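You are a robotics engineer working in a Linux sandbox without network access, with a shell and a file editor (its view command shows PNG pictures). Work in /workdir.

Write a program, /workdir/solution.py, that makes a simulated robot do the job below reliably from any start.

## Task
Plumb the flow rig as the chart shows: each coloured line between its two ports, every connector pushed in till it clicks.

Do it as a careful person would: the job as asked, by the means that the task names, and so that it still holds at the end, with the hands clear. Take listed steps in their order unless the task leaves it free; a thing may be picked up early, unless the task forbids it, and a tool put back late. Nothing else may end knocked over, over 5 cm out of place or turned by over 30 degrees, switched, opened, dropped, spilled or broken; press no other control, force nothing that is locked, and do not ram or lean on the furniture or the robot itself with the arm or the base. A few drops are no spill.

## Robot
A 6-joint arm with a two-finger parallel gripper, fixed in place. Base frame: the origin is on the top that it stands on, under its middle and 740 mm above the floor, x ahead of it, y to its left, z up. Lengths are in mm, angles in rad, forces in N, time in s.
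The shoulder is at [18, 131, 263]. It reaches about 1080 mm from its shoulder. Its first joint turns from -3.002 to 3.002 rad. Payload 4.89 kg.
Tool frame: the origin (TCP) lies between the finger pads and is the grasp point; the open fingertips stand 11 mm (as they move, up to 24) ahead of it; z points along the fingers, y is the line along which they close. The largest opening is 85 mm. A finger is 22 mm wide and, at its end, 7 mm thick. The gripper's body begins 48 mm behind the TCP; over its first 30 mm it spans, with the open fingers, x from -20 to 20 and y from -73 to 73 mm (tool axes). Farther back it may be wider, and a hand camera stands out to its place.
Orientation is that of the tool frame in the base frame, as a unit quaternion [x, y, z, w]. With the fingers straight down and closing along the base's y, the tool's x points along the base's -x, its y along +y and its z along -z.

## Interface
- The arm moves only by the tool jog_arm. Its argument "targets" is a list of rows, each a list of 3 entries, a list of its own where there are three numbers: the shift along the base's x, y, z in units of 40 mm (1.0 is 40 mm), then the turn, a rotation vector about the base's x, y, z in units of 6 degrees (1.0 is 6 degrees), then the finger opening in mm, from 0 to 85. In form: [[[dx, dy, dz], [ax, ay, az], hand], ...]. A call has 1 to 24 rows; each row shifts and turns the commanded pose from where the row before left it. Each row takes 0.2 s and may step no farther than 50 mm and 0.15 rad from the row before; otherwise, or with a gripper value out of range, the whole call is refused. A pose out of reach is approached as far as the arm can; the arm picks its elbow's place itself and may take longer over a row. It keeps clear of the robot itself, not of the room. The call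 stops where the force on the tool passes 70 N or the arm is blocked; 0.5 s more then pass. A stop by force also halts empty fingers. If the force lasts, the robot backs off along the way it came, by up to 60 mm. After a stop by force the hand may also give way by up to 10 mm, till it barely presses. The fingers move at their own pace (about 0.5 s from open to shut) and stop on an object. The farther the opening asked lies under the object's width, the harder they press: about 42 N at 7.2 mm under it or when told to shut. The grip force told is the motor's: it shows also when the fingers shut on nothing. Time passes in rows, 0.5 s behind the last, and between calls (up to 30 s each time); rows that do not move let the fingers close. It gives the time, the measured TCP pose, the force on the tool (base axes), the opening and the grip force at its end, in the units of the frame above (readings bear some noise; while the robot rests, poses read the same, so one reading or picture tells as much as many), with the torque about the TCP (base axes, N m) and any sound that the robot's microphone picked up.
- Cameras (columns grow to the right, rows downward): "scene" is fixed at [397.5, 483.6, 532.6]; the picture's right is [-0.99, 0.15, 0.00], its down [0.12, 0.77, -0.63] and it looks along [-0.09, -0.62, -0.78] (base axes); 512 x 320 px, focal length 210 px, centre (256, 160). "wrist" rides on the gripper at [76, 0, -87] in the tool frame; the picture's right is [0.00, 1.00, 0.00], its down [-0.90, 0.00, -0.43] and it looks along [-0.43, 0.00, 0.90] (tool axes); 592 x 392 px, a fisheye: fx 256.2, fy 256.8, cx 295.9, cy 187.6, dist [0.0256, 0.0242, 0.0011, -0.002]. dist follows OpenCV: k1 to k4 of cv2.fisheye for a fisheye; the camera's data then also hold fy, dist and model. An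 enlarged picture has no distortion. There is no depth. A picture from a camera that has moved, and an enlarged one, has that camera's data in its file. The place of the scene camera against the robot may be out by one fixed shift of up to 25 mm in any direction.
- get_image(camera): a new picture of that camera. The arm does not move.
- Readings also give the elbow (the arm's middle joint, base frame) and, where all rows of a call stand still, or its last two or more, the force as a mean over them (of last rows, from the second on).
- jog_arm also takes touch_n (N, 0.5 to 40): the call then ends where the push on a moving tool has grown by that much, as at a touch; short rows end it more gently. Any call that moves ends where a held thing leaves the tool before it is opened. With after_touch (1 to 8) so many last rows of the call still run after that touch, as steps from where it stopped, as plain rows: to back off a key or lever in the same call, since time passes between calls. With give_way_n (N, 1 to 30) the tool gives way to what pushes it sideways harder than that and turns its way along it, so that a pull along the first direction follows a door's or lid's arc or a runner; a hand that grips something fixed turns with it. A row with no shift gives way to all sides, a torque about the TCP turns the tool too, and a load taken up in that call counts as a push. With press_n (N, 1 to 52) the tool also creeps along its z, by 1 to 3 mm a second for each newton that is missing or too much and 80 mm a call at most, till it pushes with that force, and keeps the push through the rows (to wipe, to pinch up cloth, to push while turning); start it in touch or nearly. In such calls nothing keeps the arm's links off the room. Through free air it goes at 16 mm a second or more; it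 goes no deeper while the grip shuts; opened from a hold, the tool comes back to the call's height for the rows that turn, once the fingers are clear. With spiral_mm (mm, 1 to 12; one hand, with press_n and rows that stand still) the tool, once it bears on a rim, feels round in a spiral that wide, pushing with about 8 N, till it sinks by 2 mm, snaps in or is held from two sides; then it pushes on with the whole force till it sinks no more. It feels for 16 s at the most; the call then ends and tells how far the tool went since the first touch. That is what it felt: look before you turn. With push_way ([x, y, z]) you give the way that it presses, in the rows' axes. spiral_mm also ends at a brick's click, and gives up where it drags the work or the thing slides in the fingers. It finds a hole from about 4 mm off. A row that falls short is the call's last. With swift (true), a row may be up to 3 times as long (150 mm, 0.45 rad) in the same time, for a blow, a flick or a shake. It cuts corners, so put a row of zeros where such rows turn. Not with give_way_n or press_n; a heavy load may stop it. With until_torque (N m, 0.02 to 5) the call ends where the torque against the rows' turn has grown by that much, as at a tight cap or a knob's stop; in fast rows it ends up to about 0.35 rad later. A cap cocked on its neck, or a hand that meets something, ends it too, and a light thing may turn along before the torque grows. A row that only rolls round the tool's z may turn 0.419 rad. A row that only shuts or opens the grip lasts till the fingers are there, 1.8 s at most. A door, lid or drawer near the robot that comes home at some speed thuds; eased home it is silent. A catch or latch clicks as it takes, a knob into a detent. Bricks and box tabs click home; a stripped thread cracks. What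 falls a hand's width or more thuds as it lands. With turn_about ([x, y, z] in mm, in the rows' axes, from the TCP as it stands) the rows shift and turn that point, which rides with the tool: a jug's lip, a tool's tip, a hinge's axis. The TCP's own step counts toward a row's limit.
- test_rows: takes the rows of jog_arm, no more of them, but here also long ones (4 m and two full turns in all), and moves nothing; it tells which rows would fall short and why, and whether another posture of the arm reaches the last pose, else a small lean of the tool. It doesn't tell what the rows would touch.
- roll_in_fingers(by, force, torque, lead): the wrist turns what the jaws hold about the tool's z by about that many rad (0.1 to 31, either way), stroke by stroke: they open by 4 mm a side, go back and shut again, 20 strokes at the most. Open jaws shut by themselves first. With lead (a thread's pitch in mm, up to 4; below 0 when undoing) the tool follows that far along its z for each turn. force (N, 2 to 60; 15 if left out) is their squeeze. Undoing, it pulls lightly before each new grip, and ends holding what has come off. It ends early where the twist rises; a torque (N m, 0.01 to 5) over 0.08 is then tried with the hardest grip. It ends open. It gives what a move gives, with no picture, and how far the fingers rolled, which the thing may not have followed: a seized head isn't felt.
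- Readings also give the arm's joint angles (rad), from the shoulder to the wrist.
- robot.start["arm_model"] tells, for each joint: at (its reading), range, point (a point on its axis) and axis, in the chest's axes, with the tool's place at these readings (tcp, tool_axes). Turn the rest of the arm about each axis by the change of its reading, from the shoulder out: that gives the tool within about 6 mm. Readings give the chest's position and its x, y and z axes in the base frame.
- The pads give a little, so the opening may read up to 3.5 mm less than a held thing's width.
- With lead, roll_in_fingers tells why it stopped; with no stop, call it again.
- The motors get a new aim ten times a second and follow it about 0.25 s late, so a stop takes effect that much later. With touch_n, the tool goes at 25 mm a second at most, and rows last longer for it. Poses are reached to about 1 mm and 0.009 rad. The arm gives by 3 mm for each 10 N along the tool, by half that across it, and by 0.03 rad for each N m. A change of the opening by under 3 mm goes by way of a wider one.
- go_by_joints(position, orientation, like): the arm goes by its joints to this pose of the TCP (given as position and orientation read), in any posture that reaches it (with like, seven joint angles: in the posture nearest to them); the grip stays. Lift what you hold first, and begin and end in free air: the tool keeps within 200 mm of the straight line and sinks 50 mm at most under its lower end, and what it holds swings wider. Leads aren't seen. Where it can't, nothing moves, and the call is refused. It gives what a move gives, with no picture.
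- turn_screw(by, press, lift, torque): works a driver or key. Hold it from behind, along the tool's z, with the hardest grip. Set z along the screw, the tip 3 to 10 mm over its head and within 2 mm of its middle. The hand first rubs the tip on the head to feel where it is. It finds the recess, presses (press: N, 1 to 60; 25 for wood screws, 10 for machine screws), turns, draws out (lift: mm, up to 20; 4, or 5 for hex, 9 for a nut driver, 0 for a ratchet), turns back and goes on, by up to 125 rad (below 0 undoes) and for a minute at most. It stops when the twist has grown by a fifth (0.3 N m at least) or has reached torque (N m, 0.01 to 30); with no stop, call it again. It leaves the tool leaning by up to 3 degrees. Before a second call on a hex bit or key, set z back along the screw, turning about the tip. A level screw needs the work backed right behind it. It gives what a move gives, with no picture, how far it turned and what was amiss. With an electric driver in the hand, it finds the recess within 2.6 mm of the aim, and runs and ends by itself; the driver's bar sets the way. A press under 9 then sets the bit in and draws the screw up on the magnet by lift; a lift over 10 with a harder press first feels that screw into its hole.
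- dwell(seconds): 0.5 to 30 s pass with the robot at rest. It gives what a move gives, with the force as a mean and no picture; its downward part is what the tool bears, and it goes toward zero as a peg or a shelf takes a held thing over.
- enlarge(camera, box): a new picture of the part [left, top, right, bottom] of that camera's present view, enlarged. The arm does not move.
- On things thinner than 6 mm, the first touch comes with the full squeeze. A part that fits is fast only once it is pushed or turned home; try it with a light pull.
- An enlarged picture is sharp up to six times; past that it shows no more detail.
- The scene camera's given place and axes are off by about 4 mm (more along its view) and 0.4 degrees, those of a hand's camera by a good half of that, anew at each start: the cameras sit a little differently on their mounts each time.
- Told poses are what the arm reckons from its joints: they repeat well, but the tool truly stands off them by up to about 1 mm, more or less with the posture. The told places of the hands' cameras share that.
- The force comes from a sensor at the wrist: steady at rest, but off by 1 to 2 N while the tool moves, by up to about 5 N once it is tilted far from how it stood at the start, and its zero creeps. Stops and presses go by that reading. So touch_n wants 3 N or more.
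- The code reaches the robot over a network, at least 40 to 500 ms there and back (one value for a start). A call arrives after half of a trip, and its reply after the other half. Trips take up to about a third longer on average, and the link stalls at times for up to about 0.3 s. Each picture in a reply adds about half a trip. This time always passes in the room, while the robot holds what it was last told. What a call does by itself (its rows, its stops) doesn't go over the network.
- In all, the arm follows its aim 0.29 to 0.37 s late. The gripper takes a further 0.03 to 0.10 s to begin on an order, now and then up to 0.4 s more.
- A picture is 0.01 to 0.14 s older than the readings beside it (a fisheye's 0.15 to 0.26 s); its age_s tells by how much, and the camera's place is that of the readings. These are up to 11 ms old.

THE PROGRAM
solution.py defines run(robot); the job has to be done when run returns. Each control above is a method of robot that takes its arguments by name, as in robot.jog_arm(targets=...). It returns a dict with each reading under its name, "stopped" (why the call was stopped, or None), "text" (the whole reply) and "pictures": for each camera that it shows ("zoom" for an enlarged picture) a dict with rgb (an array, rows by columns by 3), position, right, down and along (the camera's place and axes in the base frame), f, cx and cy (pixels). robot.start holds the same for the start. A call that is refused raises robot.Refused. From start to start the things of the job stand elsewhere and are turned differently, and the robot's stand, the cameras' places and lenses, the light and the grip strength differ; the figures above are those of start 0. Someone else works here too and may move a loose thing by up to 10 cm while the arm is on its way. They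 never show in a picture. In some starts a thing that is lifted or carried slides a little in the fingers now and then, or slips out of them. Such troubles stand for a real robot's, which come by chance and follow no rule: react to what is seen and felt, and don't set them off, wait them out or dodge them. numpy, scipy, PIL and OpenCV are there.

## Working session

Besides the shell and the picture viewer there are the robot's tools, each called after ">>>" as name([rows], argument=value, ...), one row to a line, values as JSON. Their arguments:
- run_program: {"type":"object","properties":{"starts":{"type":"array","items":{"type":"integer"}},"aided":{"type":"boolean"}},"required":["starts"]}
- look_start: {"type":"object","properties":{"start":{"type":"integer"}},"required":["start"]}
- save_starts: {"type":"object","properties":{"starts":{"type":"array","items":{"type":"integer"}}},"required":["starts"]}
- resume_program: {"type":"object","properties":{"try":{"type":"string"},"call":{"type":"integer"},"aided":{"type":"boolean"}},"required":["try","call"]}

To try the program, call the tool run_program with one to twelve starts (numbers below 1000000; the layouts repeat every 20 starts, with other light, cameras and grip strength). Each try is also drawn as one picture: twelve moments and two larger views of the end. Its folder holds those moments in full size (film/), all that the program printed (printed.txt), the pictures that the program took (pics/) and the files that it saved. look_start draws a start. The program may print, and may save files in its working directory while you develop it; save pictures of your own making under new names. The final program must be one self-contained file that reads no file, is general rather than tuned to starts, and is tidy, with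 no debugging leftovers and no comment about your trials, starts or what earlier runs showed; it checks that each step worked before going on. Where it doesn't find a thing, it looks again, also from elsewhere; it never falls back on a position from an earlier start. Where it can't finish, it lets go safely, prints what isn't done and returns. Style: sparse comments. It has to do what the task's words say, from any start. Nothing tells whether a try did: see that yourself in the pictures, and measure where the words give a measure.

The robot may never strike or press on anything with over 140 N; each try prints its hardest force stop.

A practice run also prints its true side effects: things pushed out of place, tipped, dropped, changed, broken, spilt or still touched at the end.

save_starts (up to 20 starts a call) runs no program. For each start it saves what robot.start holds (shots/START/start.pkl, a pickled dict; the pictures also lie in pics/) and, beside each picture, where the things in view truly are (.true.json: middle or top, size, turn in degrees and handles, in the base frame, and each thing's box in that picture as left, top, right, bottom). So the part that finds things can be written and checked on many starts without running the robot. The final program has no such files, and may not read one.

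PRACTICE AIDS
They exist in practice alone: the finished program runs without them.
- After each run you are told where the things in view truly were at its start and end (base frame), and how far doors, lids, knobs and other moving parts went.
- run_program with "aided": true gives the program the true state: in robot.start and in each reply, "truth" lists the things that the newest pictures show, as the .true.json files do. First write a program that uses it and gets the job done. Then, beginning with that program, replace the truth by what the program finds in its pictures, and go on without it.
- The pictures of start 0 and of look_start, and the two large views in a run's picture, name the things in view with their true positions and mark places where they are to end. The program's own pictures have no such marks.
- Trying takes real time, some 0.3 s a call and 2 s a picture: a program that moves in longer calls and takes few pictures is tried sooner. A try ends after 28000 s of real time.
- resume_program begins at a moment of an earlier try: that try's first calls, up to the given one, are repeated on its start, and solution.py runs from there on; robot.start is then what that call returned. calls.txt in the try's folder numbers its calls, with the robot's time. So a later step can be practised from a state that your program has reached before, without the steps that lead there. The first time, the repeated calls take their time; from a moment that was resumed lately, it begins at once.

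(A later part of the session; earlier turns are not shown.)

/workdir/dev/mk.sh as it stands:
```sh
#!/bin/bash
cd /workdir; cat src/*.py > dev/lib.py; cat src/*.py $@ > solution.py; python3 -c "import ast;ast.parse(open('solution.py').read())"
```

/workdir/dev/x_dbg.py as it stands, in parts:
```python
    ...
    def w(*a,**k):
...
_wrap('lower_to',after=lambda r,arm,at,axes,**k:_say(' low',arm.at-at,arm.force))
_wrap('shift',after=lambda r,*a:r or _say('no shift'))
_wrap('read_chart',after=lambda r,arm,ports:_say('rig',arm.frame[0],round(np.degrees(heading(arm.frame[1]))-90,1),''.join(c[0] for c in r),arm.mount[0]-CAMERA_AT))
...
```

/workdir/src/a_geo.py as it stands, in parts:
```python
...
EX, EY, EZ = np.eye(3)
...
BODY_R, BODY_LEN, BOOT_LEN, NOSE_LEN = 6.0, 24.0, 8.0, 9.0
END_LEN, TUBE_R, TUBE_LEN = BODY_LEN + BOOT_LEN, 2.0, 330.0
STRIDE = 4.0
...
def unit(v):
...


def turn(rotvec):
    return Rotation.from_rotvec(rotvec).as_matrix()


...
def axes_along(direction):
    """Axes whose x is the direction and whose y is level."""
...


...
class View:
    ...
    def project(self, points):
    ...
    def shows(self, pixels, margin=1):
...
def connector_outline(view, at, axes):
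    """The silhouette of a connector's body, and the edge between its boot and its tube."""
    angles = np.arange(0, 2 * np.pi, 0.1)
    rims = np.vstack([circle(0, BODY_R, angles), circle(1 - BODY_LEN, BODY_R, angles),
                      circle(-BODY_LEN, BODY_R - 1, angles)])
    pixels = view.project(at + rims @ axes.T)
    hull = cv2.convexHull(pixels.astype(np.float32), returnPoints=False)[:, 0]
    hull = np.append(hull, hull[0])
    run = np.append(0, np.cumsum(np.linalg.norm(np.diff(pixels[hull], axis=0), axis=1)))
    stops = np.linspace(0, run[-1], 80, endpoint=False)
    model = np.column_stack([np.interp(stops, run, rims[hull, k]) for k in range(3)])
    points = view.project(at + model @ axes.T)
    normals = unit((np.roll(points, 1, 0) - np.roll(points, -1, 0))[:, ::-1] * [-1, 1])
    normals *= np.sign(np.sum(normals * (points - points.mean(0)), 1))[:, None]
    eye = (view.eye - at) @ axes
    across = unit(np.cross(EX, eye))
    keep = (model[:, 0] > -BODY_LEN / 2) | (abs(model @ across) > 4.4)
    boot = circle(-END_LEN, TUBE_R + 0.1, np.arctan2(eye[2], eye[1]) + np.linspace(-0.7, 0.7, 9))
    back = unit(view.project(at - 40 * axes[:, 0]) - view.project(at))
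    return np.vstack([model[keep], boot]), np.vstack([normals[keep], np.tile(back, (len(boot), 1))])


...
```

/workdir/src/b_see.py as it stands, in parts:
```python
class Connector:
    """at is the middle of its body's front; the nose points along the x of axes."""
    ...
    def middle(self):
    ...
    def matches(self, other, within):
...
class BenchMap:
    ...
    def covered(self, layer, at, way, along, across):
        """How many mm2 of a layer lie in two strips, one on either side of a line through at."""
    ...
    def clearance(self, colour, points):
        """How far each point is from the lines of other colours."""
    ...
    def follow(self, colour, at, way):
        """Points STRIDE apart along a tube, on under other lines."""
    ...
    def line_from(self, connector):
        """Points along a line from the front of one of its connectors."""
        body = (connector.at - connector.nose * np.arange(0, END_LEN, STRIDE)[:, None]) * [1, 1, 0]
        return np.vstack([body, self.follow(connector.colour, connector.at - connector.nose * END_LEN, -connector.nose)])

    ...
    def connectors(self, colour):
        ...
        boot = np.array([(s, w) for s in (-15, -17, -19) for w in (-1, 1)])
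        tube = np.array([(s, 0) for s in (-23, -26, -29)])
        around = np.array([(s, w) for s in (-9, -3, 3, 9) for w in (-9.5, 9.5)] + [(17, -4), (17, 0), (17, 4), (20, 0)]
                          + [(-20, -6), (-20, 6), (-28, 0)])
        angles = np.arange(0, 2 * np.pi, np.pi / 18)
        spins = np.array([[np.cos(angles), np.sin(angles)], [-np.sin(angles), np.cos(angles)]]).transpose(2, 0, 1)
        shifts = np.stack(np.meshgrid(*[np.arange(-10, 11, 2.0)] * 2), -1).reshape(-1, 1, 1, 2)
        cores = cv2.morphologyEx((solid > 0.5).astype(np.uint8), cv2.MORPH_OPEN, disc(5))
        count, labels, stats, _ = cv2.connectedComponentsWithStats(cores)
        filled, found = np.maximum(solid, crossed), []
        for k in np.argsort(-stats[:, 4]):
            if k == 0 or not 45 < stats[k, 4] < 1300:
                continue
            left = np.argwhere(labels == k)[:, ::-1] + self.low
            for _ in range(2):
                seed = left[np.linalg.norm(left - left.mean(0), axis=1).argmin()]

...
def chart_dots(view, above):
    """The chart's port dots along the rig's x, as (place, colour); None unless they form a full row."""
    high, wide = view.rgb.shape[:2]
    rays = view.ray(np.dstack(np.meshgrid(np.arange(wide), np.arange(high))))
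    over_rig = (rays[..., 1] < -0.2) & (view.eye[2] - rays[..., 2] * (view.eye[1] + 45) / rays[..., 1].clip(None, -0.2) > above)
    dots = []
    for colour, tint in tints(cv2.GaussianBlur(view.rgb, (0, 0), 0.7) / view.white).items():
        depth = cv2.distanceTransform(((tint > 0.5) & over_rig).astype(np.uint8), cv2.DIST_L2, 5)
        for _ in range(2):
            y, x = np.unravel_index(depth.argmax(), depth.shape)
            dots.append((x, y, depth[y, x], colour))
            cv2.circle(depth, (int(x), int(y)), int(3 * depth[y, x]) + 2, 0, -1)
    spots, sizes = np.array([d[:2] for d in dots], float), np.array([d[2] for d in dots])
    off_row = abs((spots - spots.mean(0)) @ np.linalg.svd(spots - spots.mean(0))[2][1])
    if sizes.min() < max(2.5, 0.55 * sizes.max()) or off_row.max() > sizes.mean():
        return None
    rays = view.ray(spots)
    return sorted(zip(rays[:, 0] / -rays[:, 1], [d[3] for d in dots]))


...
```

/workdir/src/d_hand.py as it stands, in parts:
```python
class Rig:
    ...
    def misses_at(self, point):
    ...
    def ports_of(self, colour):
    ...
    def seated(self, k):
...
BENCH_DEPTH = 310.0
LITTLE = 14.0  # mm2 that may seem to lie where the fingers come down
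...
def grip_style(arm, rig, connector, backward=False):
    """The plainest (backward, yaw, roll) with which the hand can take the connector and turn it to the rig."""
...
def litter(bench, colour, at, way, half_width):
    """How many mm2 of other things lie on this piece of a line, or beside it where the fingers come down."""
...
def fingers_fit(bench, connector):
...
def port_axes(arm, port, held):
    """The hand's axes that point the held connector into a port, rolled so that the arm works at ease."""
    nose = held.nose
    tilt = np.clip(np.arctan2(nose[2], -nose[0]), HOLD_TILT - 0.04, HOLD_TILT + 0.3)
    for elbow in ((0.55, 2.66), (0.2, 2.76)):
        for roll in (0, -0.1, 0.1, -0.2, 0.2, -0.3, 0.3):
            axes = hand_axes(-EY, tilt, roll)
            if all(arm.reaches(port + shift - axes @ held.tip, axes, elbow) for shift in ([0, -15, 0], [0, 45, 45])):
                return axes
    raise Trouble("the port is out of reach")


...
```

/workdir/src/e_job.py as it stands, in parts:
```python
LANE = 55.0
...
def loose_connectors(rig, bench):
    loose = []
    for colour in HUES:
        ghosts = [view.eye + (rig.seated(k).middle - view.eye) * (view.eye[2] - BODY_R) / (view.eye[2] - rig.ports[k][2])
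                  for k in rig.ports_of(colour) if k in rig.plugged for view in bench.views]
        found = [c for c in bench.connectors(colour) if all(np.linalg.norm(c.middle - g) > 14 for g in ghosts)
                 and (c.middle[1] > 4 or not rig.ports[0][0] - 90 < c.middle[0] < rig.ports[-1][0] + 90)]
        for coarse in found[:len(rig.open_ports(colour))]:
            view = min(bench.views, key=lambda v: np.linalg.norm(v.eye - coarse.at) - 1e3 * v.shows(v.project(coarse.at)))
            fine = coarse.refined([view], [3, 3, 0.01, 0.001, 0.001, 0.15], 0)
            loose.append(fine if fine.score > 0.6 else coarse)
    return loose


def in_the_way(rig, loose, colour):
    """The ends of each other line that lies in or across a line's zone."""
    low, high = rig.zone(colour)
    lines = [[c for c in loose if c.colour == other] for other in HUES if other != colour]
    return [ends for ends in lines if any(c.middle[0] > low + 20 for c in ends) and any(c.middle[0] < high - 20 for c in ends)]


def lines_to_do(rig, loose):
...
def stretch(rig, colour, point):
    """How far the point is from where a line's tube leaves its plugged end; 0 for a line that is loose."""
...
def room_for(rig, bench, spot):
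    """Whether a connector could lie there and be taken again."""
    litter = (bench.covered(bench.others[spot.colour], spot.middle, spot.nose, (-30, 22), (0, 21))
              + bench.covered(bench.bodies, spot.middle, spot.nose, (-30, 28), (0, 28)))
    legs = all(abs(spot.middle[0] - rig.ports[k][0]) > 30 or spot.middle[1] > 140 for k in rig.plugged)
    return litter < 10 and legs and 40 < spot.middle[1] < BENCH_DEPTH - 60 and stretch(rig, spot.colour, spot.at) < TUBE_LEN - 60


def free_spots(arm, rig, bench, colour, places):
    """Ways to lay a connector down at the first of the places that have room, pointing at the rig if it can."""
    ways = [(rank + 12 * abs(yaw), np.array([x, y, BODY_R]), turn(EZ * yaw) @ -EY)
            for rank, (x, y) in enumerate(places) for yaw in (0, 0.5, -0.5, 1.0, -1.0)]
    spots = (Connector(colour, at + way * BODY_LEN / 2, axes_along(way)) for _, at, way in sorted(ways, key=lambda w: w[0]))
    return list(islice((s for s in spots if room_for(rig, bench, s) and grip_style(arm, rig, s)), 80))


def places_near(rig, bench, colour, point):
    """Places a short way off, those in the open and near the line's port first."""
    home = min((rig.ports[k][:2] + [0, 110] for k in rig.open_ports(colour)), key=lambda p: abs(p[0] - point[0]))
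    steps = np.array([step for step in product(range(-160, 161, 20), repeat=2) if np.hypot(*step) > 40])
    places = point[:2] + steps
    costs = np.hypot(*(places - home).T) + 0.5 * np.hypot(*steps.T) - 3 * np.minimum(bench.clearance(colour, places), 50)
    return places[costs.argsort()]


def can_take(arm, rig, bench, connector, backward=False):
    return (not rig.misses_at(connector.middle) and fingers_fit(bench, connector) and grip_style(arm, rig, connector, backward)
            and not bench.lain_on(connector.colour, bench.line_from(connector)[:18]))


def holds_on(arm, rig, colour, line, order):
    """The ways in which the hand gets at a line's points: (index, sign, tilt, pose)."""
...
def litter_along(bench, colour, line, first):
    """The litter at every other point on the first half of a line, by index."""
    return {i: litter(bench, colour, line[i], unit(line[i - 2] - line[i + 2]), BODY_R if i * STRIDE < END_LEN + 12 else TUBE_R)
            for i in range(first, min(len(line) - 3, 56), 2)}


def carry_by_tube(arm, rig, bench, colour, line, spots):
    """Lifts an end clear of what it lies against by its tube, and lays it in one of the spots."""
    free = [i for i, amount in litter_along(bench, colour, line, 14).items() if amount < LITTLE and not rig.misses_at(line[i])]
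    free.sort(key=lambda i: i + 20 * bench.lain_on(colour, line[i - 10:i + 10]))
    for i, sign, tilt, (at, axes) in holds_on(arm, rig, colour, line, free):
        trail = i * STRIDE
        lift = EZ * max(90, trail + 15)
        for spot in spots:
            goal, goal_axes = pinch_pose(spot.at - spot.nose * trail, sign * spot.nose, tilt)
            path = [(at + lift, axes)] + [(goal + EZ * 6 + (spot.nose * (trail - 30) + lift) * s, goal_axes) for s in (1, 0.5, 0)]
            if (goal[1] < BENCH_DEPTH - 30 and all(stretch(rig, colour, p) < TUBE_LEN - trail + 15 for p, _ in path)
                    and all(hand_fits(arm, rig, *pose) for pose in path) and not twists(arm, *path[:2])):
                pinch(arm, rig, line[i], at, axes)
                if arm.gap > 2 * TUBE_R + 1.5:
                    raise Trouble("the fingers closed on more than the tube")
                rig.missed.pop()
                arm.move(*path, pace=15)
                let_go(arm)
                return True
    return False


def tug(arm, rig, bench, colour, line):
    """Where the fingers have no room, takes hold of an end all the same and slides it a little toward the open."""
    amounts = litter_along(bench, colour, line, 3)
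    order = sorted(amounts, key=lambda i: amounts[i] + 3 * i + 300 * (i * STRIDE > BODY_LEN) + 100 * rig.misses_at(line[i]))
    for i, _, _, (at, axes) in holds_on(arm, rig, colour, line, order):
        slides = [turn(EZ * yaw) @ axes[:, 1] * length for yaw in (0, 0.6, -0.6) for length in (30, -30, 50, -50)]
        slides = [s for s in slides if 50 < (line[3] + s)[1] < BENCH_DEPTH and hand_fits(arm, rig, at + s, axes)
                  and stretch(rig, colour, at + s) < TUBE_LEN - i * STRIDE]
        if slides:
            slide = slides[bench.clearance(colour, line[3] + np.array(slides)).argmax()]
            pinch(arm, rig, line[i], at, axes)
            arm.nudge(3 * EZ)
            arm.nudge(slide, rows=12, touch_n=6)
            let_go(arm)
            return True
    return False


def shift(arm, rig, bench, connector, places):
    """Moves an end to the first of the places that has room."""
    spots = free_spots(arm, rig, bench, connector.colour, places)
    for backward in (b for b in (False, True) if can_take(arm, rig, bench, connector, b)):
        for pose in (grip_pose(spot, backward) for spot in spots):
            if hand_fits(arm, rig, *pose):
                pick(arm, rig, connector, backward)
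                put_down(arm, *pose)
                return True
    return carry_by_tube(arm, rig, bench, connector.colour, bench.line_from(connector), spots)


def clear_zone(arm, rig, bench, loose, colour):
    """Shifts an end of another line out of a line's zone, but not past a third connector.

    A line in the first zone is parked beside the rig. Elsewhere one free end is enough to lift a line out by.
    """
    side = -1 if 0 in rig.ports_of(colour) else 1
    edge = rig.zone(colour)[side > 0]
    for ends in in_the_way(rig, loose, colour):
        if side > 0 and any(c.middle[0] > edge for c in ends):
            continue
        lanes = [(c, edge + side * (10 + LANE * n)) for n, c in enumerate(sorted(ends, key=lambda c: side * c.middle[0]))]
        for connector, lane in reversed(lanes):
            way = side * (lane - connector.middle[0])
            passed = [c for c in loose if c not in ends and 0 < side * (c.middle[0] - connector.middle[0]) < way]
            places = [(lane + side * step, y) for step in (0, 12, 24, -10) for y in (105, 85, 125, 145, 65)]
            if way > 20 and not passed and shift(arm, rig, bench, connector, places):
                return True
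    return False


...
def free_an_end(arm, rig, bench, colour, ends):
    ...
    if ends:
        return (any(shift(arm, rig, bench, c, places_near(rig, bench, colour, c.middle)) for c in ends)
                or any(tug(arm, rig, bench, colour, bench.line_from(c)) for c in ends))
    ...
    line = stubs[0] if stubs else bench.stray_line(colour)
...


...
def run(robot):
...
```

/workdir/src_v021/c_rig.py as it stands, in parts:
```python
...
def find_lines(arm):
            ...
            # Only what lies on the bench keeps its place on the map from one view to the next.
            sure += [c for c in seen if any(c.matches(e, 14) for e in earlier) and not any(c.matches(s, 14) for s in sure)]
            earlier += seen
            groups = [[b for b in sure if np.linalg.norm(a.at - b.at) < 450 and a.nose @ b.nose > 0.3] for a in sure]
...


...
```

View /workdir/dev/a.png

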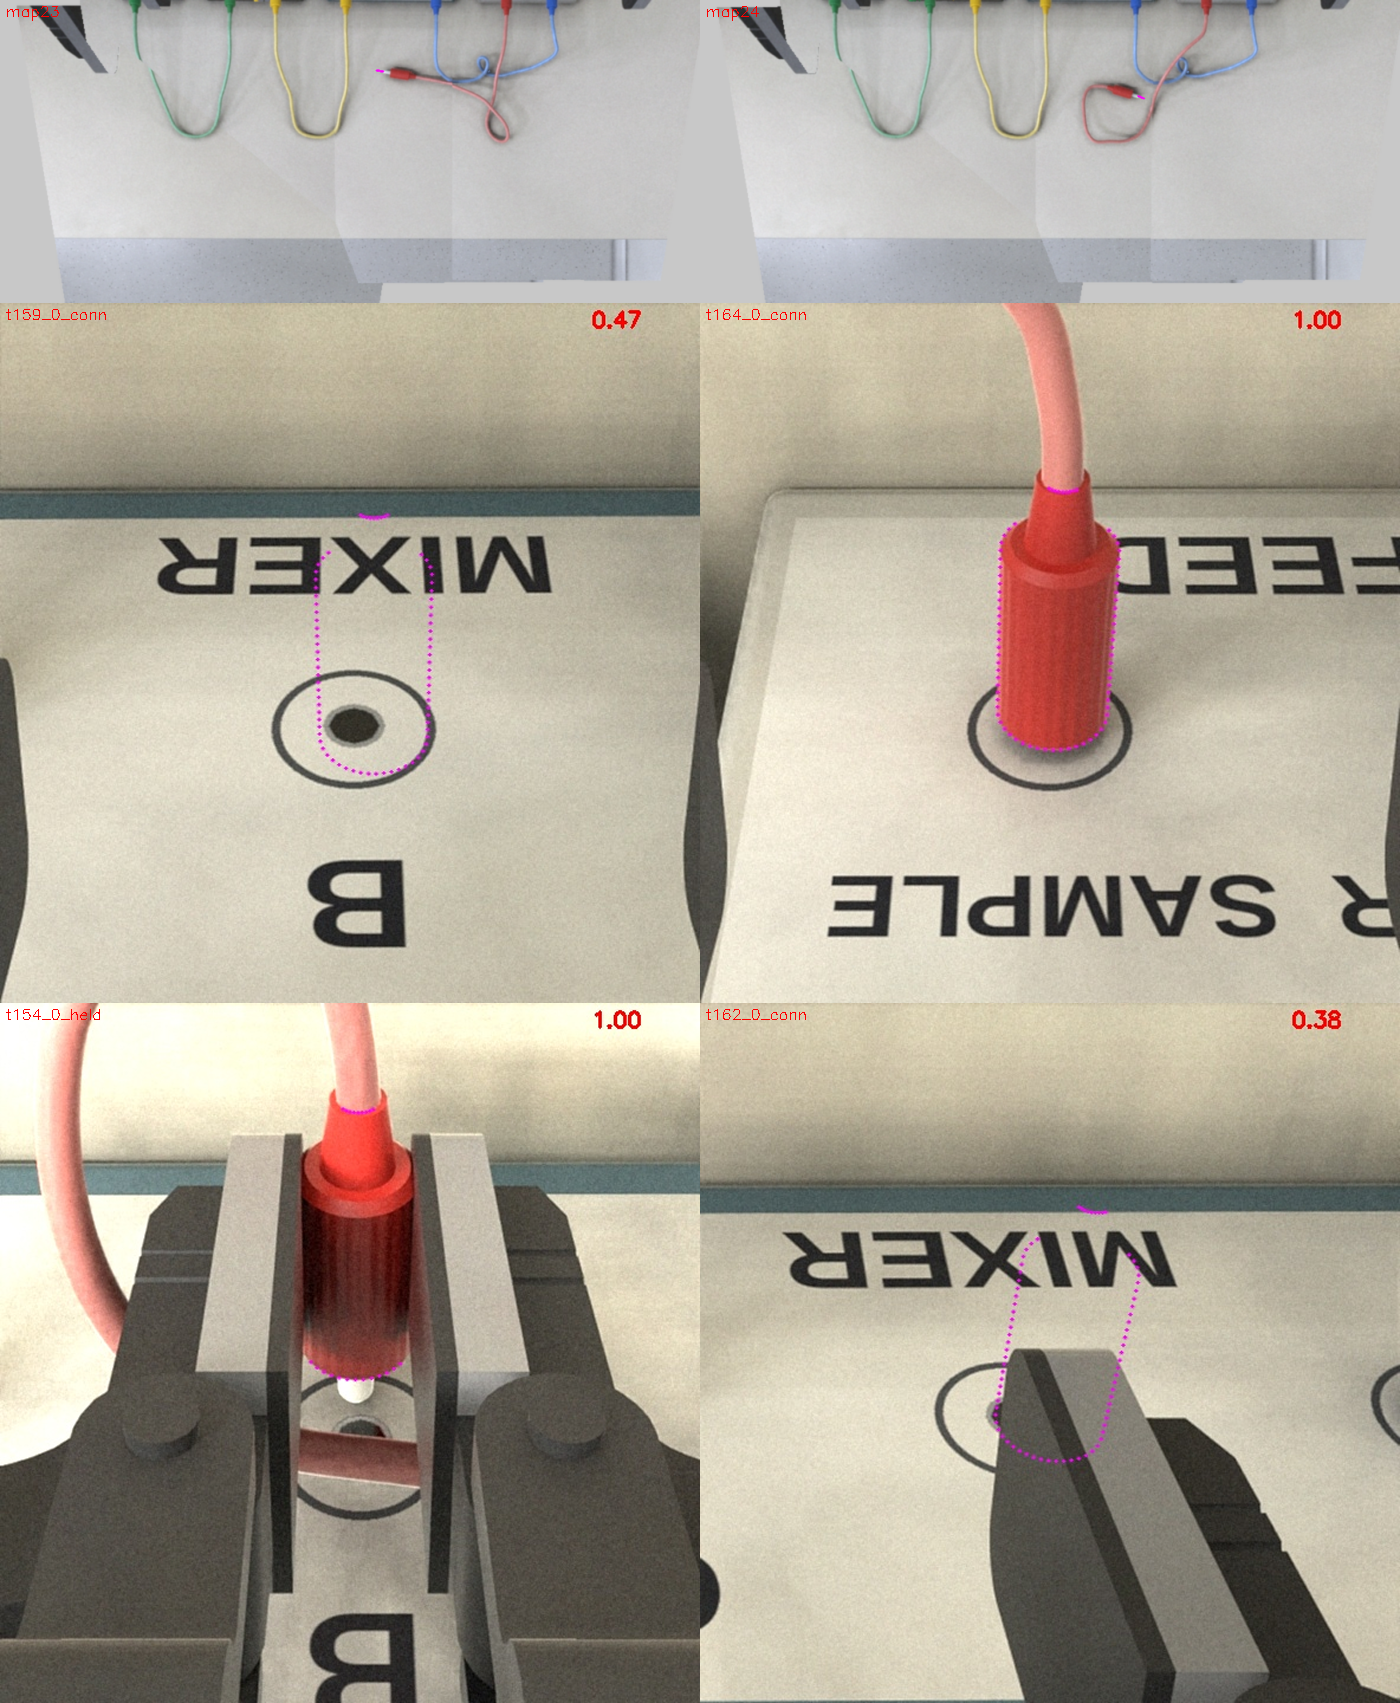

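```bash
cd /workdir && cp -r src src_v024 && dev/mk.sh && awk 'length>120{print FILENAME": "FNR": "length}' src/*.py && python3 - <<'E'
import ast,collections
src=open('solution.py').read()
t=ast.parse(src)
loads=collections.Counter()
for n in ast.walk(t):
    if isinstance(n,ast.Name) and isinstance(n.ctx,ast.Load): loads[n.id]+=1
    if isinstance(n,ast.Attribute) and isinstance(n.ctx,ast.Load): loads[n.attr]+=1
for n in ast.walk(t):
    if isinstance(n,(ast.FunctionDef,ast.ClassDef)) and not loads[n.name]: print('unused def',n.name)
    if isinstance(n,ast.Attribute) and isinstance(n.ctx,ast.Store) and not loads[n.attr]: print('unused attr',n.attr)
    if isinstance(n,(ast.Import,ast.ImportFrom)):
        for a in n.names:
            if not loads[a.asname or a.name]: print('unused import',a.name)
for n in t.body:
    if isinstance(n,ast.Assign):
        for m in ast.walk(n.targets[0]):
            if isinstance(m,ast.Name) and not loads[m.id]: print('unused const',m.id)
for f in ast.walk(t):
    if isinstance(f,ast.FunctionDef):
        l={n.id for n in ast.walk(f) if isinstance(n,ast.Name) and isinstance(n.ctx,ast.Load)}
        s={n.id for n in ast.walk(f) if isinstance(n,ast.Name) and isinstance(n.ctx,ast.Store)}|{a.arg for a in f.args.args}
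        u=s-l-{'_','self'}
        if u: print('unused local',f.name,u)
        top={n.name for n in t.body if isinstance(n,(ast.FunctionDef,ast.ClassDef))}
        if s&top: print('shadow',f.name,s&top)
E
```

```text
src/b_see.py: 110: 121
src/b_see.py: 208: 128
src/c_rig.py: 29: 123
src/e_job.py: 26: 121
src/e_job.py: 31: 122
src/e_job.py: 41: 127
src/e_job.py: 61: 129
src/e_job.py: 68: 124
src/e_job.py: 77: 121
src/e_job.py: 82: 127
src/e_job.py: 99: 127
src/e_job.py: 105: 127
src/e_job.py: 112: 130
src/e_job.py: 128: 124
src/e_job.py: 165: 122
unused def __init__
unused def __init__
unused def __init__
unused def __init__
unused def __init__
shadow turn {'rotvec'}
shadow connector_outline {'run'}
shadow port_axes {'shift'}
shadow room_for {'litter'}
shadow joints_for {'shift'}
shadow jog {'shift'}
shadow nudge {'shift'}
shadow calibrate {'shift'}
unused local connectors {'count'}
```

```bash
cd /workdir && diff -r src src_v024 && python3 - <<'E'
import re
def sub(path, pairs):
    s=open(path).read()
    for a,b in pairs:
        assert s.count(a)==1,(path,a,s.count(a))
        s=s.replace(a,b)
    open(path,'w').write(s)

sub('src/a_geo.py',[
("def turn(rotvec):\n    return Rotation.from_rotvec(rotvec).as_matrix()","def turn(vector):\n    return Rotation.from_rotvec(vector).as_matrix()"),
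("""    run = np.append(0, np.cumsum(np.linalg.norm(np.diff(pixels[hull], axis=0), axis=1)))
    stops = np.linspace(0, run[-1], 80, endpoint=False)
    model = np.column_stack([np.interp(stops, run, rims[hull, k]) for k in range(3)])""",
"""    arc = np.append(0, np.cumsum(np.linalg.norm(np.diff(pixels[hull], axis=0), axis=1)))
    stops = np.linspace(0, arc[-1], 80, endpoint=False)
    model = np.column_stack([np.interp(stops, arc, rims[hull, k]) for k in range(3)])"""),
])
sub('src/b_see.py',[
("""        return np.vstack([body, self.follow(connector.colour, connector.at - connector.nose * END_LEN, -connector.nose)])""",
"""        tube = self.follow(connector.colour, connector.at - connector.nose * END_LEN, -connector.nose)
        return np.vstack([body, tube])"""),
("count, labels, stats, _ =","_, labels, stats, _ ="),
("""    over_rig = (rays[..., 1] < -0.2) & (view.eye[2] - rays[..., 2] * (view.eye[1] + 45) / rays[..., 1].clip(None, -0.2) > above)
""",
"""    heights = view.eye[2] - rays[..., 2] * (view.eye[1] + 45) / rays[..., 1].clip(None, -0.2)
    over_rig = (rays[..., 1] < -0.2) & (heights > above)
"""),
])
sub('src/c_rig.py',[
("""            sure += [c for c in seen if any(c.matches(e, 14) for e in earlier) and not any(c.matches(s, 14) for s in sure)]
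""",
"""            steady = [c for c in seen if any(c.matches(e, 14) for e in earlier)]
            sure += [c for c in steady if not any(c.matches(s, 14) for s in sure)]
"""),
])
sub('src/d_hand.py',[
("for shift in ([0, -15, 0], [0, 45, 45])","for off in ([0, -15, 0], [0, 45, 45])"),
("port + shift - axes @ held.tip","port + off - axes @ held.tip"),
])
sub('src/e_job.py',[
("""        ghosts = [view.eye + (rig.seated(k).middle - view.eye) * (view.eye[2] - BODY_R) / (view.eye[2] - rig.ports[k][2])
                  for k in rig.ports_of(colour) if k in rig.plugged for view in bench.views]
""",
"""        # A plugged connector stands above the bench, so each view puts it elsewhere on the map.
        ghosts = [v.eye + (rig.seated(k).middle - v.eye) * (v.eye[2] - BODY_R) / (v.eye[2] - rig.ports[k][2])
                  for k in rig.ports_of(colour) if k in rig.plugged for v in bench.views]
"""),
("""            view = min(bench.views, key=lambda v: np.linalg.norm(v.eye - coarse.at) - 1e3 * v.shows(v.project(coarse.at)))
""",
"""            view = min(bench.views, key=lambda v: (not v.shows(v.project(coarse.at)), np.linalg.norm(v.eye - coarse.at)))
""".replace("view = min(bench.views, key=","view = min(bench.views,\n                       key=")),
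("""    return [ends for ends in lines if any(c.middle[0] > low + 20 for c in ends) and any(c.middle[0] < high - 20 for c in ends)]
""",
"""    return [ends for ends in lines
            if any(c.middle[0] > low + 20 for c in ends) and any(c.middle[0] < high - 20 for c in ends)]
"""),
("""    litter = (bench.covered(bench.others[spot.colour], spot.middle, spot.nose, (-30, 22), (0, 21))
              + bench.covered(bench.bodies, spot.middle, spot.nose, (-30, 28), (0, 28)))
    legs = all(abs(spot.middle[0] - rig.ports[k][0]) > 30 or spot.middle[1] > 140 for k in rig.plugged)
    return litter < 10 and legs and 40 < spot.middle[1] < BENCH_DEPTH - 60 and stretch(rig, spot.colour, spot.at) < TUBE_LEN - 60
""",
"""    taken = (bench.covered(bench.others[spot.colour], spot.middle, spot.nose, (-30, 22), (0, 21))
             + bench.covered(bench.bodies, spot.middle, spot.nose, (-30, 28), (0, 28)))
    off_plugs = all(abs(spot.middle[0] - rig.ports[k][0]) > 30 or spot.middle[1] > 140 for k in rig.plugged)
    return (taken < 10 and off_plugs and 40 < spot.middle[1] < BENCH_DEPTH - 60
            and stretch(rig, spot.colour, spot.at) < TUBE_LEN - 60)
"""),
("""    spots = (Connector(colour, at + way * BODY_LEN / 2, axes_along(way)) for _, at, way in sorted(ways, key=lambda w: w[0]))
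""",
"""    ways.sort(key=lambda w: w[0])
    spots = (Connector(colour, at + way * BODY_LEN / 2, axes_along(way)) for _, at, way in ways)
"""),
("""    costs = np.hypot(*(places - home).T) + 0.5 * np.hypot(*steps.T) - 3 * np.minimum(bench.clearance(colour, places), 50)
""",
"""    room = np.minimum(bench.clearance(colour, places), 50)
    costs = np.hypot(*(places - home).T) + 0.5 * np.hypot(*steps.T) - 3 * room
"""),
("""    return (not rig.misses_at(connector.middle) and fingers_fit(bench, connector) and grip_style(arm, rig, connector, backward)
            and not""",
"""    return (not rig.misses_at(connector.middle) and fingers_fit(bench, connector)
            and grip_style(arm, rig, connector, backward)
            and not"""),
("""    return {i: litter(bench, colour, line[i], unit(line[i - 2] - line[i + 2]), BODY_R if i * STRIDE < END_LEN + 12 else TUBE_R)
            for i in range(first, min(len(line) - 3, 56), 2)}
""",
"""    radii = {i: BODY_R if i * STRIDE < END_LEN + 12 else TUBE_R for i in range(first, min(len(line) - 3, 56), 2)}
    return {i: litter(bench, colour, line[i], unit(line[i - 2] - line[i + 2]), r) for i, r in radii.items()}
"""),
("""    free = [i for i, amount in litter_along(bench, colour, line, 14).items() if amount < LITTLE and not rig.misses_at(line[i])]
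""",
"""    amounts = litter_along(bench, colour, line, 14)
    free = [i for i in amounts if amounts[i] < LITTLE and not rig.misses_at(line[i])]
"""),
("""            path = [(at + lift, axes)] + [(goal + EZ * 6 + (spot.nose * (trail - 30) + lift) * s, goal_axes) for s in (1, 0.5, 0)]
""",
"""            slope = spot.nose * (trail - 30) + lift
            path = [(at + lift, axes)] + [(goal + EZ * 6 + slope * s, goal_axes) for s in (1, 0.5, 0)]
"""),
("""    order = sorted(amounts, key=lambda i: amounts[i] + 3 * i + 300 * (i * STRIDE > BODY_LEN) + 100 * rig.misses_at(line[i]))
    for i, _, _, (at, axes) in holds_on(arm, rig, colour, line, order):
""",
"""    costs = {i: amounts[i] + 3 * i + 300 * (i * STRIDE > BODY_LEN) + 100 * rig.misses_at(line[i]) for i in amounts}
    for i, _, _, (at, axes) in holds_on(arm, rig, colour, line, sorted(costs, key=costs.get)):
"""),
("""        lanes = [(c, edge + side * (10 + LANE * n)) for n, c in enumerate(sorted(ends, key=lambda c: side * c.middle[0]))]
""",
"""        ends.sort(key=lambda c: side * c.middle[0])
        lanes = [(c, edge + side * (10 + LANE * n)) for n, c in enumerate(ends)]
"""),
("def shift(arm, rig, bench, connector, places):","def move_end(arm, rig, bench, connector, places):"),
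("and shift(arm, rig, bench, connector, places)","and move_end(arm, rig, bench, connector, places)"),
("any(shift(arm, rig, bench, c,","any(move_end(arm, rig, bench, c,"),
])
E
sed -i "s/_wrap('shift'/_wrap('move_end'/" dev/x_dbg.py; dev/mk.sh && awk 'length>120{print FILENAME": "FNR": "length}' src/*.py; diff <(cat src_v024/*.py) solution.py | grep -c '^>' ; wc -l solution.py; grep -n -i -E 'debug|imwrite|open\(|truth|trial|run 0|start 0' solution.py; python3 -c "import solution"
```

```text
44
1318 solution.py
```

>>> run_program(starts=[100,101,102,103,104,105,106,107,108,109,110,111], aided=false)

```text
start 100: the program ran to its end; ended at 640 s after 404 calls; force stops 0; side effects: none; picture: runs/025_start100/film.png
truly, at the start (base frame, mm): blue line middle [795.0, 48.0, 4.0]; blue luer connector middle [774.0, -52.0, 6.0], turned 157.0 degrees; blue luer connector middle [733.0, -34.0, 6.0], turned 154.0 degrees; red line middle [509.0, 23.0, 3.0]; red luer connector middle [577.0, -55.0, 6.0], turned -151.0 degrees; red luer connector middle [538.0, -76.0, 6.0], turned -151.0 degrees; yellow line middle [849.0, 24.0, 3.0]; yellow luer connector middle [869.0, -78.0, 6.0], turned 179.0 degrees; yellow luer connector middle [824.0, -76.0, 6.0], turned 176.0 degrees; green line middle [682.0, 53.0, 3.0]; green luer connector middle [670.0, -49.0, 6.0], turned 161.0 degrees; green luer connector middle [628.0, -35.0, 6.0], turned 161.0 degrees; plumbing chart middle [811.0, -387.0, 193.0], turned 177.0 degrees
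truly, at the end (base frame, mm): blue line middle [898.0, -37.0, 22.0]; blue luer connector middle [970.0, -128.0, 45.0], turned -180.0 degrees; red line middle [848.0, -36.0, 25.0]; red luer connector middle [920.0, -128.0, 45.0], turned -180.0 degrees; red luer connector middle [775.0, -128.0, 45.0], turned -180.0 degrees; yellow line middle [678.0, -33.0, 24.0]; yellow luer connector middle [725.0, -129.0, 45.0], turned -180.0 degrees; green line middle [527.0, -32.0, 25.0]; green luer connector middle [580.0, -128.0, 45.0], turned 180.0 degrees; green luer connector middle [475.0, -128.0, 45.0], turned 180.0 degrees; plumbing chart middle [811.0, -387.0, 193.0], turned 177.0 degrees
All lines are plugged as the chart shows.

start 101: the program ran to its end; ended at 672 s after 384 calls; force stops 0; side effects: none; picture: runs/025_start101/film.png
truly, at the start (base frame, mm): blue line middle [855.0, 34.0, 3.0]; blue luer connector middle [811.0, -59.0, 6.0], turned 142.0 degrees; blue luer connector middle [776.0, -32.0, 6.0], turned 142.0 degrees; red line middle [560.0, 47.0, 4.0]; red luer connector middle [575.0, -54.0, 6.0], turned 178.0 degrees; red luer connector middle [529.0, -52.0, 6.0], turned 173.0 degrees; yellow line middle [962.0, 7.0, 3.0]; yellow luer connector middle [962.0, -96.0, 6.0], turned 168.0 degrees; yellow luer connector middle [919.0, -87.0, 6.0], turned 168.0 degrees; green line middle [600.0, 21.0, 3.0]; green luer connector middle [674.0, -50.0, 6.0], turned -147.0 degrees; green luer connector middle [638.0, -75.0, 6.0], turned -146.0 degrees; plumbing chart middle [735.0, -380.0, 193.0], turned 174.0 degrees
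truly, at the end (base frame, mm): blue line middle [898.0, -37.0, 24.0]; blue luer connector middle [970.0, -128.0, 45.0], turned -179.0 degrees; red line middle [849.0, -36.0, 24.0]; red luer connector middle [920.0, -128.0, 45.0], turned -180.0 degrees; red luer connector middle [775.0, -128.0, 45.0], turned -180.0 degrees; yellow line middle [678.0, -33.0, 24.0]; yellow luer connector middle [725.0, -128.0, 45.0], turned -180.0 degrees; green line middle [526.0, -32.0, 25.0]; green luer connector middle [580.0, -128.0, 45.0], turned -180.0 degrees; green luer connector middle [475.0, -128.0, 45.0], turned -180.0 degrees; plumbing chart middle [735.0, -380.0, 193.0], turned 174.0 degrees
All lines are plugged as the chart shows.

start 102: the program ran to its end; ended at 732 s after 385 calls; force stops 0; side effects: none; picture: runs/025_start102/film.png
truly, at the start (base frame, mm): blue line middle [209.0, 607.0, 3.0]; blue luer connector middle [296.0, 554.0, 6.0], turned -134.0 degrees; blue luer connector middle [265.0, 522.0, 6.0], turned -134.0 degrees; red line middle [43.0, 468.0, 3.0]; red luer connector middle [87.0, 375.0, 6.0], turned -166.0 degrees; red luer connector middle [45.0, 365.0, 6.0], turned -166.0 degrees; yellow line middle [192.0, 691.0, 3.0]; yellow luer connector middle [292.0, 665.0, 6.0], turned -117.0 degrees; yellow luer connector middle [272.0, 626.0, 6.0], turned -117.0 degrees; green line middle [128.0, 577.0, 3.0]; green luer connector middle [168.0, 482.0, 6.0], turned -170.0 degrees; green luer connector middle [124.0, 474.0, 6.0], turned -170.0 degrees; plumbing chart middle [427.0, 261.0, 193.0], turned -137.0 degrees
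truly, at the end (base frame, mm): blue line middle [307.0, 609.0, 24.0]; blue luer connector middle [423.0, 595.0, 45.0], turned -135.0 degrees; blue luer connector middle [321.0, 493.0, 45.0], turned -135.0 degrees; red line middle [272.0, 576.0, 23.0]; red luer connector middle [387.0, 560.0, 44.0], turned -135.0 degrees; red luer connector middle [285.0, 457.0, 45.0], turned -135.0 degrees; yellow line middle [150.0, 457.0, 23.0]; yellow luer connector middle [250.0, 422.0, 45.0], turned -135.0 degrees; green line middle [42.0, 349.0, 25.0]; green luer connector middle [147.0, 319.0, 45.0], turned -135.0 degrees; green luer connector middle [73.0, 245.0, 45.0], turned -135.0 degrees; plumbing chart middle [427.0, 261.0, 193.0], turned -137.0 degrees
All lines are plugged as the chart shows.

start 103: the program ran to its end; ended at 619 s after 393 calls; force stops 0; side effects: none; picture: runs/025_start103/film.png
truly, at the start (base frame, mm): blue line middle [816.0, 50.0, 3.0]; red line middle [463.0, 10.0, 3.0]; red luer connector middle [514.0, -79.0, 6.0], turned -162.0 degrees; red luer connector middle [472.0, -92.0, 6.0], turned -162.0 degrees; yellow line middle [964.0, 64.0, 3.0]; yellow luer connector middle [964.0, -39.0, 6.0], turned 168.0 degrees; yellow luer connector middle [921.0, -29.0, 6.0], turned 168.0 degrees; green line middle [658.0, 38.0, 3.0]; green luer connector middle [707.0, -53.0, 6.0], turned -164.0 degrees; green luer connector middle [664.0, -65.0, 6.0], turned -164.0 degrees
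truly, at the end (base frame, mm): blue line middle [898.0, -37.0, 24.0]; blue luer connector middle [970.0, -129.0, 45.0], turned -180.0 degrees; red line middle [848.0, -36.0, 23.0]; red luer connector middle [920.0, -128.0, 44.0], turned -180.0 degrees; red luer connector middle [775.0, -129.0, 45.0], turned -180.0 degrees; yellow line middle [677.0, -33.0, 22.0]; yellow luer connector middle [725.0, -128.0, 44.0], turned -180.0 degrees; green line middle [527.0, -33.0, 25.0]; green luer connector middle [580.0, -129.0, 45.0], turned -179.0 degrees; green luer connector middle [475.0, -129.0, 45.0], turned 180.0 degrees; plumbing chart middle [766.0, -378.0, 193.0], turned 177.0 degrees
All lines are plugged as the chart shows.

start 104: the program ran to its end; ended at 758 s after 403 calls; force stops 0; side effects: none; picture: runs/025_start104/film.png
truly, at the start (base frame, mm): blue line middle [193.0, 591.0, 3.0]; blue luer connector middle [268.0, 521.0, 6.0], turned -145.0 degrees; blue luer connector middle [232.0, 496.0, 6.0], turned -145.0 degrees; red line middle [-43.0, 434.0, 3.0]; red luer connector middle [59.0, 421.0, 6.0], turned -109.0 degrees; red luer connector middle [45.0, 380.0, 6.0], turned -109.0 degrees; yellow line middle [182.0, 707.0, 3.0]; yellow luer connector middle [269.0, 653.0, 6.0], turned -134.0 degrees; yellow luer connector middle [239.0, 621.0, 6.0], turned -134.0 degrees; green line middle [36.0, 494.0, 3.0]; green luer connector middle [136.0, 469.0, 6.0], turned -117.0 degrees; green luer connector middle [116.0, 429.0, 6.0], turned -117.0 degrees; plumbing chart middle [419.0, 228.0, 193.0], turned -136.0 degrees
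truly, at the end (base frame, mm): blue line middle [307.0, 609.0, 24.0]; blue luer connector middle [423.0, 595.0, 45.0], turned -134.0 degrees; blue luer connector middle [321.0, 493.0, 45.0], turned -135.0 degrees; red line middle [273.0, 575.0, 24.0]; red luer connector middle [388.0, 560.0, 45.0], turned -134.0 degrees; red luer connector middle [285.0, 457.0, 45.0], turned -135.0 degrees; yellow line middle [152.0, 459.0, 23.0]; yellow luer connector middle [250.0, 422.0, 45.0], turned -135.0 degrees; yellow luer connector middle [183.0, 355.0, 45.0], turned -135.0 degrees; green line middle [42.0, 349.0, 25.0]; green luer connector middle [147.0, 319.0, 45.0], turned -135.0 degrees; green luer connector middle [73.0, 245.0, 45.0], turned -135.0 degrees; plumbing chart middle [419.0, 228.0, 193.0], turned -136.0 degrees
All lines are plugged as the chart shows.

start 105: the program ran to its end; ended at 908 s after 471 calls; force stops 0; side effects: none; picture: runs/025_start105/film.png
truly, at the start (base frame, mm): blue line middle [160.0, 555.0, 3.0]; blue luer connector middle [252.0, 509.0, 6.0], turned -129.0 degrees; blue luer connector middle [224.0, 475.0, 6.0], turned -129.0 degrees; red line middle [-42.0, 503.0, 3.0]; red luer connector middle [52.0, 461.0, 6.0], turned -127.0 degrees; red luer connector middle [26.0, 425.0, 6.0], turned -126.0 degrees; yellow line middle [273.0, 645.0, 3.0]; yellow luer connector middle [375.0, 628.0, 6.0], turned -112.0 degrees; yellow luer connector middle [358.0, 587.0, 6.0], turned -112.0 degrees; green line middle [77.0, 445.0, 3.0]; green luer connector middle [178.0, 425.0, 6.0], turned -113.0 degrees; green luer connector middle [161.0, 385.0, 6.0], turned -113.0 degrees; plumbing chart middle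 [404.0, 220.0, 193.0], turned -133.0 degrees
truly, at the end (base frame, mm): blue line middle [307.0, 609.0, 24.0]; blue luer connector middle [423.0, 595.0, 45.0], turned -135.0 degrees; blue luer connector middle [321.0, 493.0, 45.0], turned -135.0 degrees; red line middle [274.0, 575.0, 27.0]; red luer connector middle [285.0, 457.0, 45.0], turned 45.0 degrees; red luer connector middle [388.0, 560.0, 45.0], turned 45.0 degrees; yellow line middle [150.0, 457.0, 23.0]; yellow luer connector middle [250.0, 422.0, 45.0], turned -135.0 degrees; yellow luer connector middle [183.0, 355.0, 45.0], turned -135.0 degrees; green line middle [42.0, 350.0, 25.0]; green luer connector middle [147.0, 319.0, 45.0], turned -135.0 degrees; green luer connector middle [73.0, 245.0, 45.0], turned -135.0 degrees; plumbing chart middle [404.0, 220.0, 193.0], turned -133.0 degrees
Looking again: there is no room for the fingers
Looking again: stopped in row 7: the held thing left the tool; the commanded pose is now the measured one
Looking again: stopped in row 10: the held thing left the tool; the commanded pose is now the measured one
All lines are plugged as the chart shows.

start 106: the program ran to its end; ended at 646 s after 386 calls; force stops 0; side effects: none; picture: runs/025_start106/film.png
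truly, at the start (base frame, mm): blue line middle [767.0, 28.0, 3.0]; blue luer connector middle [791.0, -71.0, 6.0], turned -179.0 degrees; blue luer connector middle [747.0, -72.0, 6.0], turned -179.0 degrees; red line middle [563.0, 103.0, 4.0]; red luer connector middle [566.0, 1.0, 6.0], turned 6.0 degrees; red luer connector middle [531.0, 14.0, 7.0], turned -29.0 degrees; yellow line middle [842.0, 32.0, 3.0]; yellow luer connector middle [900.0, -53.0, 6.0], turned -158.0 degrees; yellow luer connector middle [859.0, -69.0, 6.0], turned -158.0 degrees; green line middle [639.0, 54.0, 3.0]; plumbing chart middle [666.0, -387.0, 193.0], turned 179.0 degrees
truly, at the end (base frame, mm): blue line middle [898.0, -37.0, 24.0]; blue luer connector middle [970.0, -128.0, 45.0], turned -180.0 degrees; red line middle [849.0, -37.0, 26.0]; red luer connector middle [775.0, -128.0, 45.0], turned 0.0 degrees; red luer connector middle [920.0, -129.0, 45.0], turned 0.0 degrees; yellow line middle [679.0, -32.0, 22.0]; yellow luer connector middle [725.0, -128.0, 44.0], turned -180.0 degrees; green line middle [527.0, -32.0, 25.0]; green luer connector middle [580.0, -128.0, 45.0], turned 180.0 degrees; green luer connector middle [475.0, -128.0, 45.0], turned 180.0 degrees; plumbing chart middle [666.0, -387.0, 193.0], turned 179.0 degrees
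All lines are plugged as the chart shows.

start 107: the program ran to its end; ended at 651 s after 407 calls; force stops 0; side effects: none; picture: runs/025_start107/film.png
truly, at the start (base frame, mm): blue line middle [172.0, 533.0, 3.0]; blue luer connector middle [277.0, 547.0, 6.0], turned -95.0 degrees; blue luer connector middle [265.0, 489.0, 6.0], turned -100.0 degrees; red line middle [33.0, 385.0, 3.0]; red luer connector middle [78.0, 292.0, 6.0], turned -166.0 degrees; red luer connector middle [35.0, 282.0, 6.0], turned -166.0 degrees; yellow line middle [247.0, 693.0, 3.0]; yellow luer connector middle [348.0, 676.0, 6.0], turned -112.0 degrees; yellow luer connector middle [332.0, 635.0, 6.0], turned -112.0 degrees; green line middle [145.0, 550.0, 5.0]; green luer connector middle [195.0, 460.0, 6.0], turned -159.0 degrees; green luer connector middle [150.0, 447.0, 6.0], turned -169.0 degrees
truly, at the end (base frame, mm): blue line middle [307.0, 609.0, 24.0]; blue luer connector middle [423.0, 595.0, 45.0], turned -135.0 degrees; blue luer connector middle [321.0, 493.0, 45.0], turned -136.0 degrees; red line middle [273.0, 575.0, 24.0]; red luer connector middle [388.0, 560.0, 44.0], turned -135.0 degrees; red luer connector middle [285.0, 457.0, 45.0], turned -135.0 degrees; yellow line middle [150.0, 457.0, 23.0]; yellow luer connector middle [250.0, 422.0, 45.0], turned -135.0 degrees; green line middle [42.0, 350.0, 24.0]; green luer connector middle [147.0, 319.0, 45.0], turned -135.0 degrees; green luer connector middle [73.0, 245.0, 44.0], turned -135.0 degrees; plumbing chart middle [421.0, 248.0, 193.0], turned -140.0 degrees
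All lines are plugged as the chart shows.

start 108: the program ran to its end; ended at 711 s after 387 calls; force stops 0; side effects: none; picture: runs/025_start108/film.png
truly, at the start (base frame, mm): blue line middle [168.0, 552.0, 3.0]; blue luer connector middle [266.0, 524.0, 6.0], turned -119.0 degrees; blue luer connector middle [245.0, 485.0, 6.0], turned -119.0 degrees; red line middle [21.0, 475.0, 3.0]; red luer connector middle [91.0, 401.0, 6.0], turned -148.0 degrees; red luer connector middle [59.0, 380.0, 6.0], turned -147.0 degrees; yellow line middle [237.0, 630.0, 3.0]; yellow luer connector middle [337.0, 607.0, 6.0], turned -115.0 degrees; yellow luer connector middle [318.0, 568.0, 6.0], turned -115.0 degrees; green line middle [88.0, 537.0, 5.0]; green luer connector middle [173.0, 489.0, 7.0], turned 66.0 degrees; green luer connector middle [148.0, 457.0, 6.0], turned 33.0 degrees; plumbing chart middle [392.0, 204.0, 193.0], turned -133.0 degrees
truly, at the end (base frame, mm): blue line middle [307.0, 609.0, 24.0]; blue luer connector middle [423.0, 595.0, 45.0], turned -135.0 degrees; blue luer connector middle [321.0, 493.0, 45.0], turned -135.0 degrees; red line middle [273.0, 575.0, 24.0]; red luer connector middle [388.0, 560.0, 45.0], turned -135.0 degrees; red luer connector middle [285.0, 457.0, 45.0], turned -135.0 degrees; yellow line middle [150.0, 457.0, 23.0]; yellow luer connector middle [250.0, 422.0, 45.0], turned -135.0 degrees; green line middle [42.0, 350.0, 26.0]; green luer connector middle [73.0, 245.0, 45.0], turned 45.0 degrees; green luer connector middle [147.0, 319.0, 44.0], turned 47.0 degrees; plumbing chart middle [392.0, 204.0, 193.0], turned -133.0 degrees
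All lines are plugged as the chart shows.

start 109: the program ran to its end; ended at 700 s after 416 calls; force stops 0; side effects: none; picture: runs/025_start109/film.png
truly, at the start (base frame, mm): blue line middle [145.0, 592.0, 3.0]; blue luer connector middle [246.0, 577.0, 6.0], turned -111.0 degrees; blue luer connector middle [231.0, 536.0, 6.0], turned -111.0 degrees; red line middle [61.0, 420.0, 3.0]; red luer connector middle [138.0, 351.0, 6.0], turned -144.0 degrees; red luer connector middle [103.0, 325.0, 6.0], turned -144.0 degrees; yellow line middle [350.0, 728.0, 3.0]; yellow luer connector middle [410.0, 644.0, 6.0], turned -157.0 degrees; yellow luer connector middle [369.0, 627.0, 6.0], turned -157.0 degrees; green line middle [62.0, 563.0, 3.0]; green luer connector middle [159.0, 528.0, 6.0], turned -122.0 degrees; green luer connector middle [136.0, 491.0, 6.0], turned -122.0 degrees; plumbing chart middle [392.0, 192.0, 193.0], turned -133.0 degrees
truly, at the end (base frame, mm): blue line middle [307.0, 609.0, 24.0]; blue luer connector middle [423.0, 595.0, 45.0], turned -135.0 degrees; blue luer connector middle [321.0, 493.0, 45.0], turned -135.0 degrees; red line middle [273.0, 576.0, 24.0]; red luer connector middle [388.0, 560.0, 45.0], turned -135.0 degrees; red luer connector middle [285.0, 457.0, 45.0], turned -136.0 degrees; yellow line middle [150.0, 457.0, 23.0]; yellow luer connector middle [250.0, 422.0, 45.0], turned -135.0 degrees; yellow luer connector middle [183.0, 355.0, 45.0], turned -135.0 degrees; green line middle [44.0, 351.0, 23.0]; green luer connector middle [147.0, 319.0, 45.0], turned -135.0 degrees; green luer connector middle [73.0, 245.0, 45.0], turned -135.0 degrees; plumbing chart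 middle [392.0, 192.0, 193.0], turned -133.0 degrees
Looking again: there is no room for the fingers
All lines are plugged as the chart shows.

start 110: the program ran to its end; ended at 622 s after 384 calls; force stops 0; side effects: none; picture: runs/025_start110/film.png
truly, at the start (base frame, mm): blue line middle [785.0, 85.0, 3.0]; blue luer connector middle [803.0, -15.0, 6.0], turned 178.0 degrees; blue luer connector middle [759.0, -14.0, 6.0], turned 178.0 degrees; red line middle [553.0, 35.0, 3.0]; red luer connector middle [588.0, -62.0, 6.0], turned -172.0 degrees; red luer connector middle [544.0, -68.0, 6.0], turned -173.0 degrees; yellow line middle [923.0, 79.0, 3.0]; yellow luer connector middle [893.0, -19.0, 6.0], turned 151.0 degrees; yellow luer connector middle [855.0, 2.0, 6.0], turned 151.0 degrees; green line middle [696.0, 84.0, 3.0]; green luer connector middle [699.0, -19.0, 6.0], turned 169.0 degrees; green luer connector middle [656.0, -11.0, 6.0], turned 169.0 degrees; plumbing chart middle [754.0, -365.0, 193.0], turned 179.0 degrees
truly, at the end (base frame, mm): blue line middle [898.0, -37.0, 24.0]; blue luer connector middle [970.0, -128.0, 45.0], turned -180.0 degrees; red line middle [849.0, -36.0, 24.0]; red luer connector middle [920.0, -128.0, 45.0], turned -180.0 degrees; red luer connector middle [775.0, -128.0, 45.0], turned -180.0 degrees; yellow line middle [679.0, -33.0, 23.0]; yellow luer connector middle [725.0, -128.0, 45.0], turned 180.0 degrees; green line middle [527.0, -32.0, 25.0]; green luer connector middle [580.0, -129.0, 45.0], turned 180.0 degrees; green luer connector middle [475.0, -128.0, 45.0], turned 180.0 degrees; plumbing chart middle [754.0, -365.0, 193.0], turned 179.0 degrees
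All lines are plugged as the chart shows.

start 111: the program ran to its end; ended at 597 s after 385 calls; force stops 0; side effects: none; picture: runs/025_start111/film.png
truly, at the start (base frame, mm): blue line middle [212.0, 586.0, 3.0]; blue luer connector middle [312.0, 563.0, 6.0], turned -115.0 degrees; blue luer connector middle [293.0, 524.0, 6.0], turned -115.0 degrees; red line middle [7.0, 457.0, 3.0]; red luer connector middle [70.0, 375.0, 6.0], turned -154.0 degrees; red luer connector middle [30.0, 356.0, 6.0], turned -154.0 degrees; yellow line middle [205.0, 713.0, 3.0]; green line middle [62.0, 543.0, 3.0]; green luer connector middle [159.0, 511.0, 6.0], turned -121.0 degrees; green luer connector middle [137.0, 473.0, 6.0], turned -121.0 degrees
truly, at the end (base frame, mm): blue line middle [307.0, 609.0, 24.0]; blue luer connector middle [423.0, 595.0, 45.0], turned -134.0 degrees; red line middle [273.0, 575.0, 24.0]; red luer connector middle [388.0, 560.0, 45.0], turned -135.0 degrees; red luer connector middle [285.0, 457.0, 45.0], turned -135.0 degrees; yellow line middle [150.0, 457.0, 23.0]; yellow luer connector middle [250.0, 422.0, 45.0], turned -135.0 degrees; green line middle [42.0, 349.0, 25.0]; green luer connector middle [147.0, 319.0, 45.0], turned -135.0 degrees; green luer connector middle [73.0, 245.0, 45.0], turned -135.0 degrees; plumbing chart middle [479.0, 257.0, 193.0], turned -138.0 degrees
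All lines are plugged as the chart shows.
```

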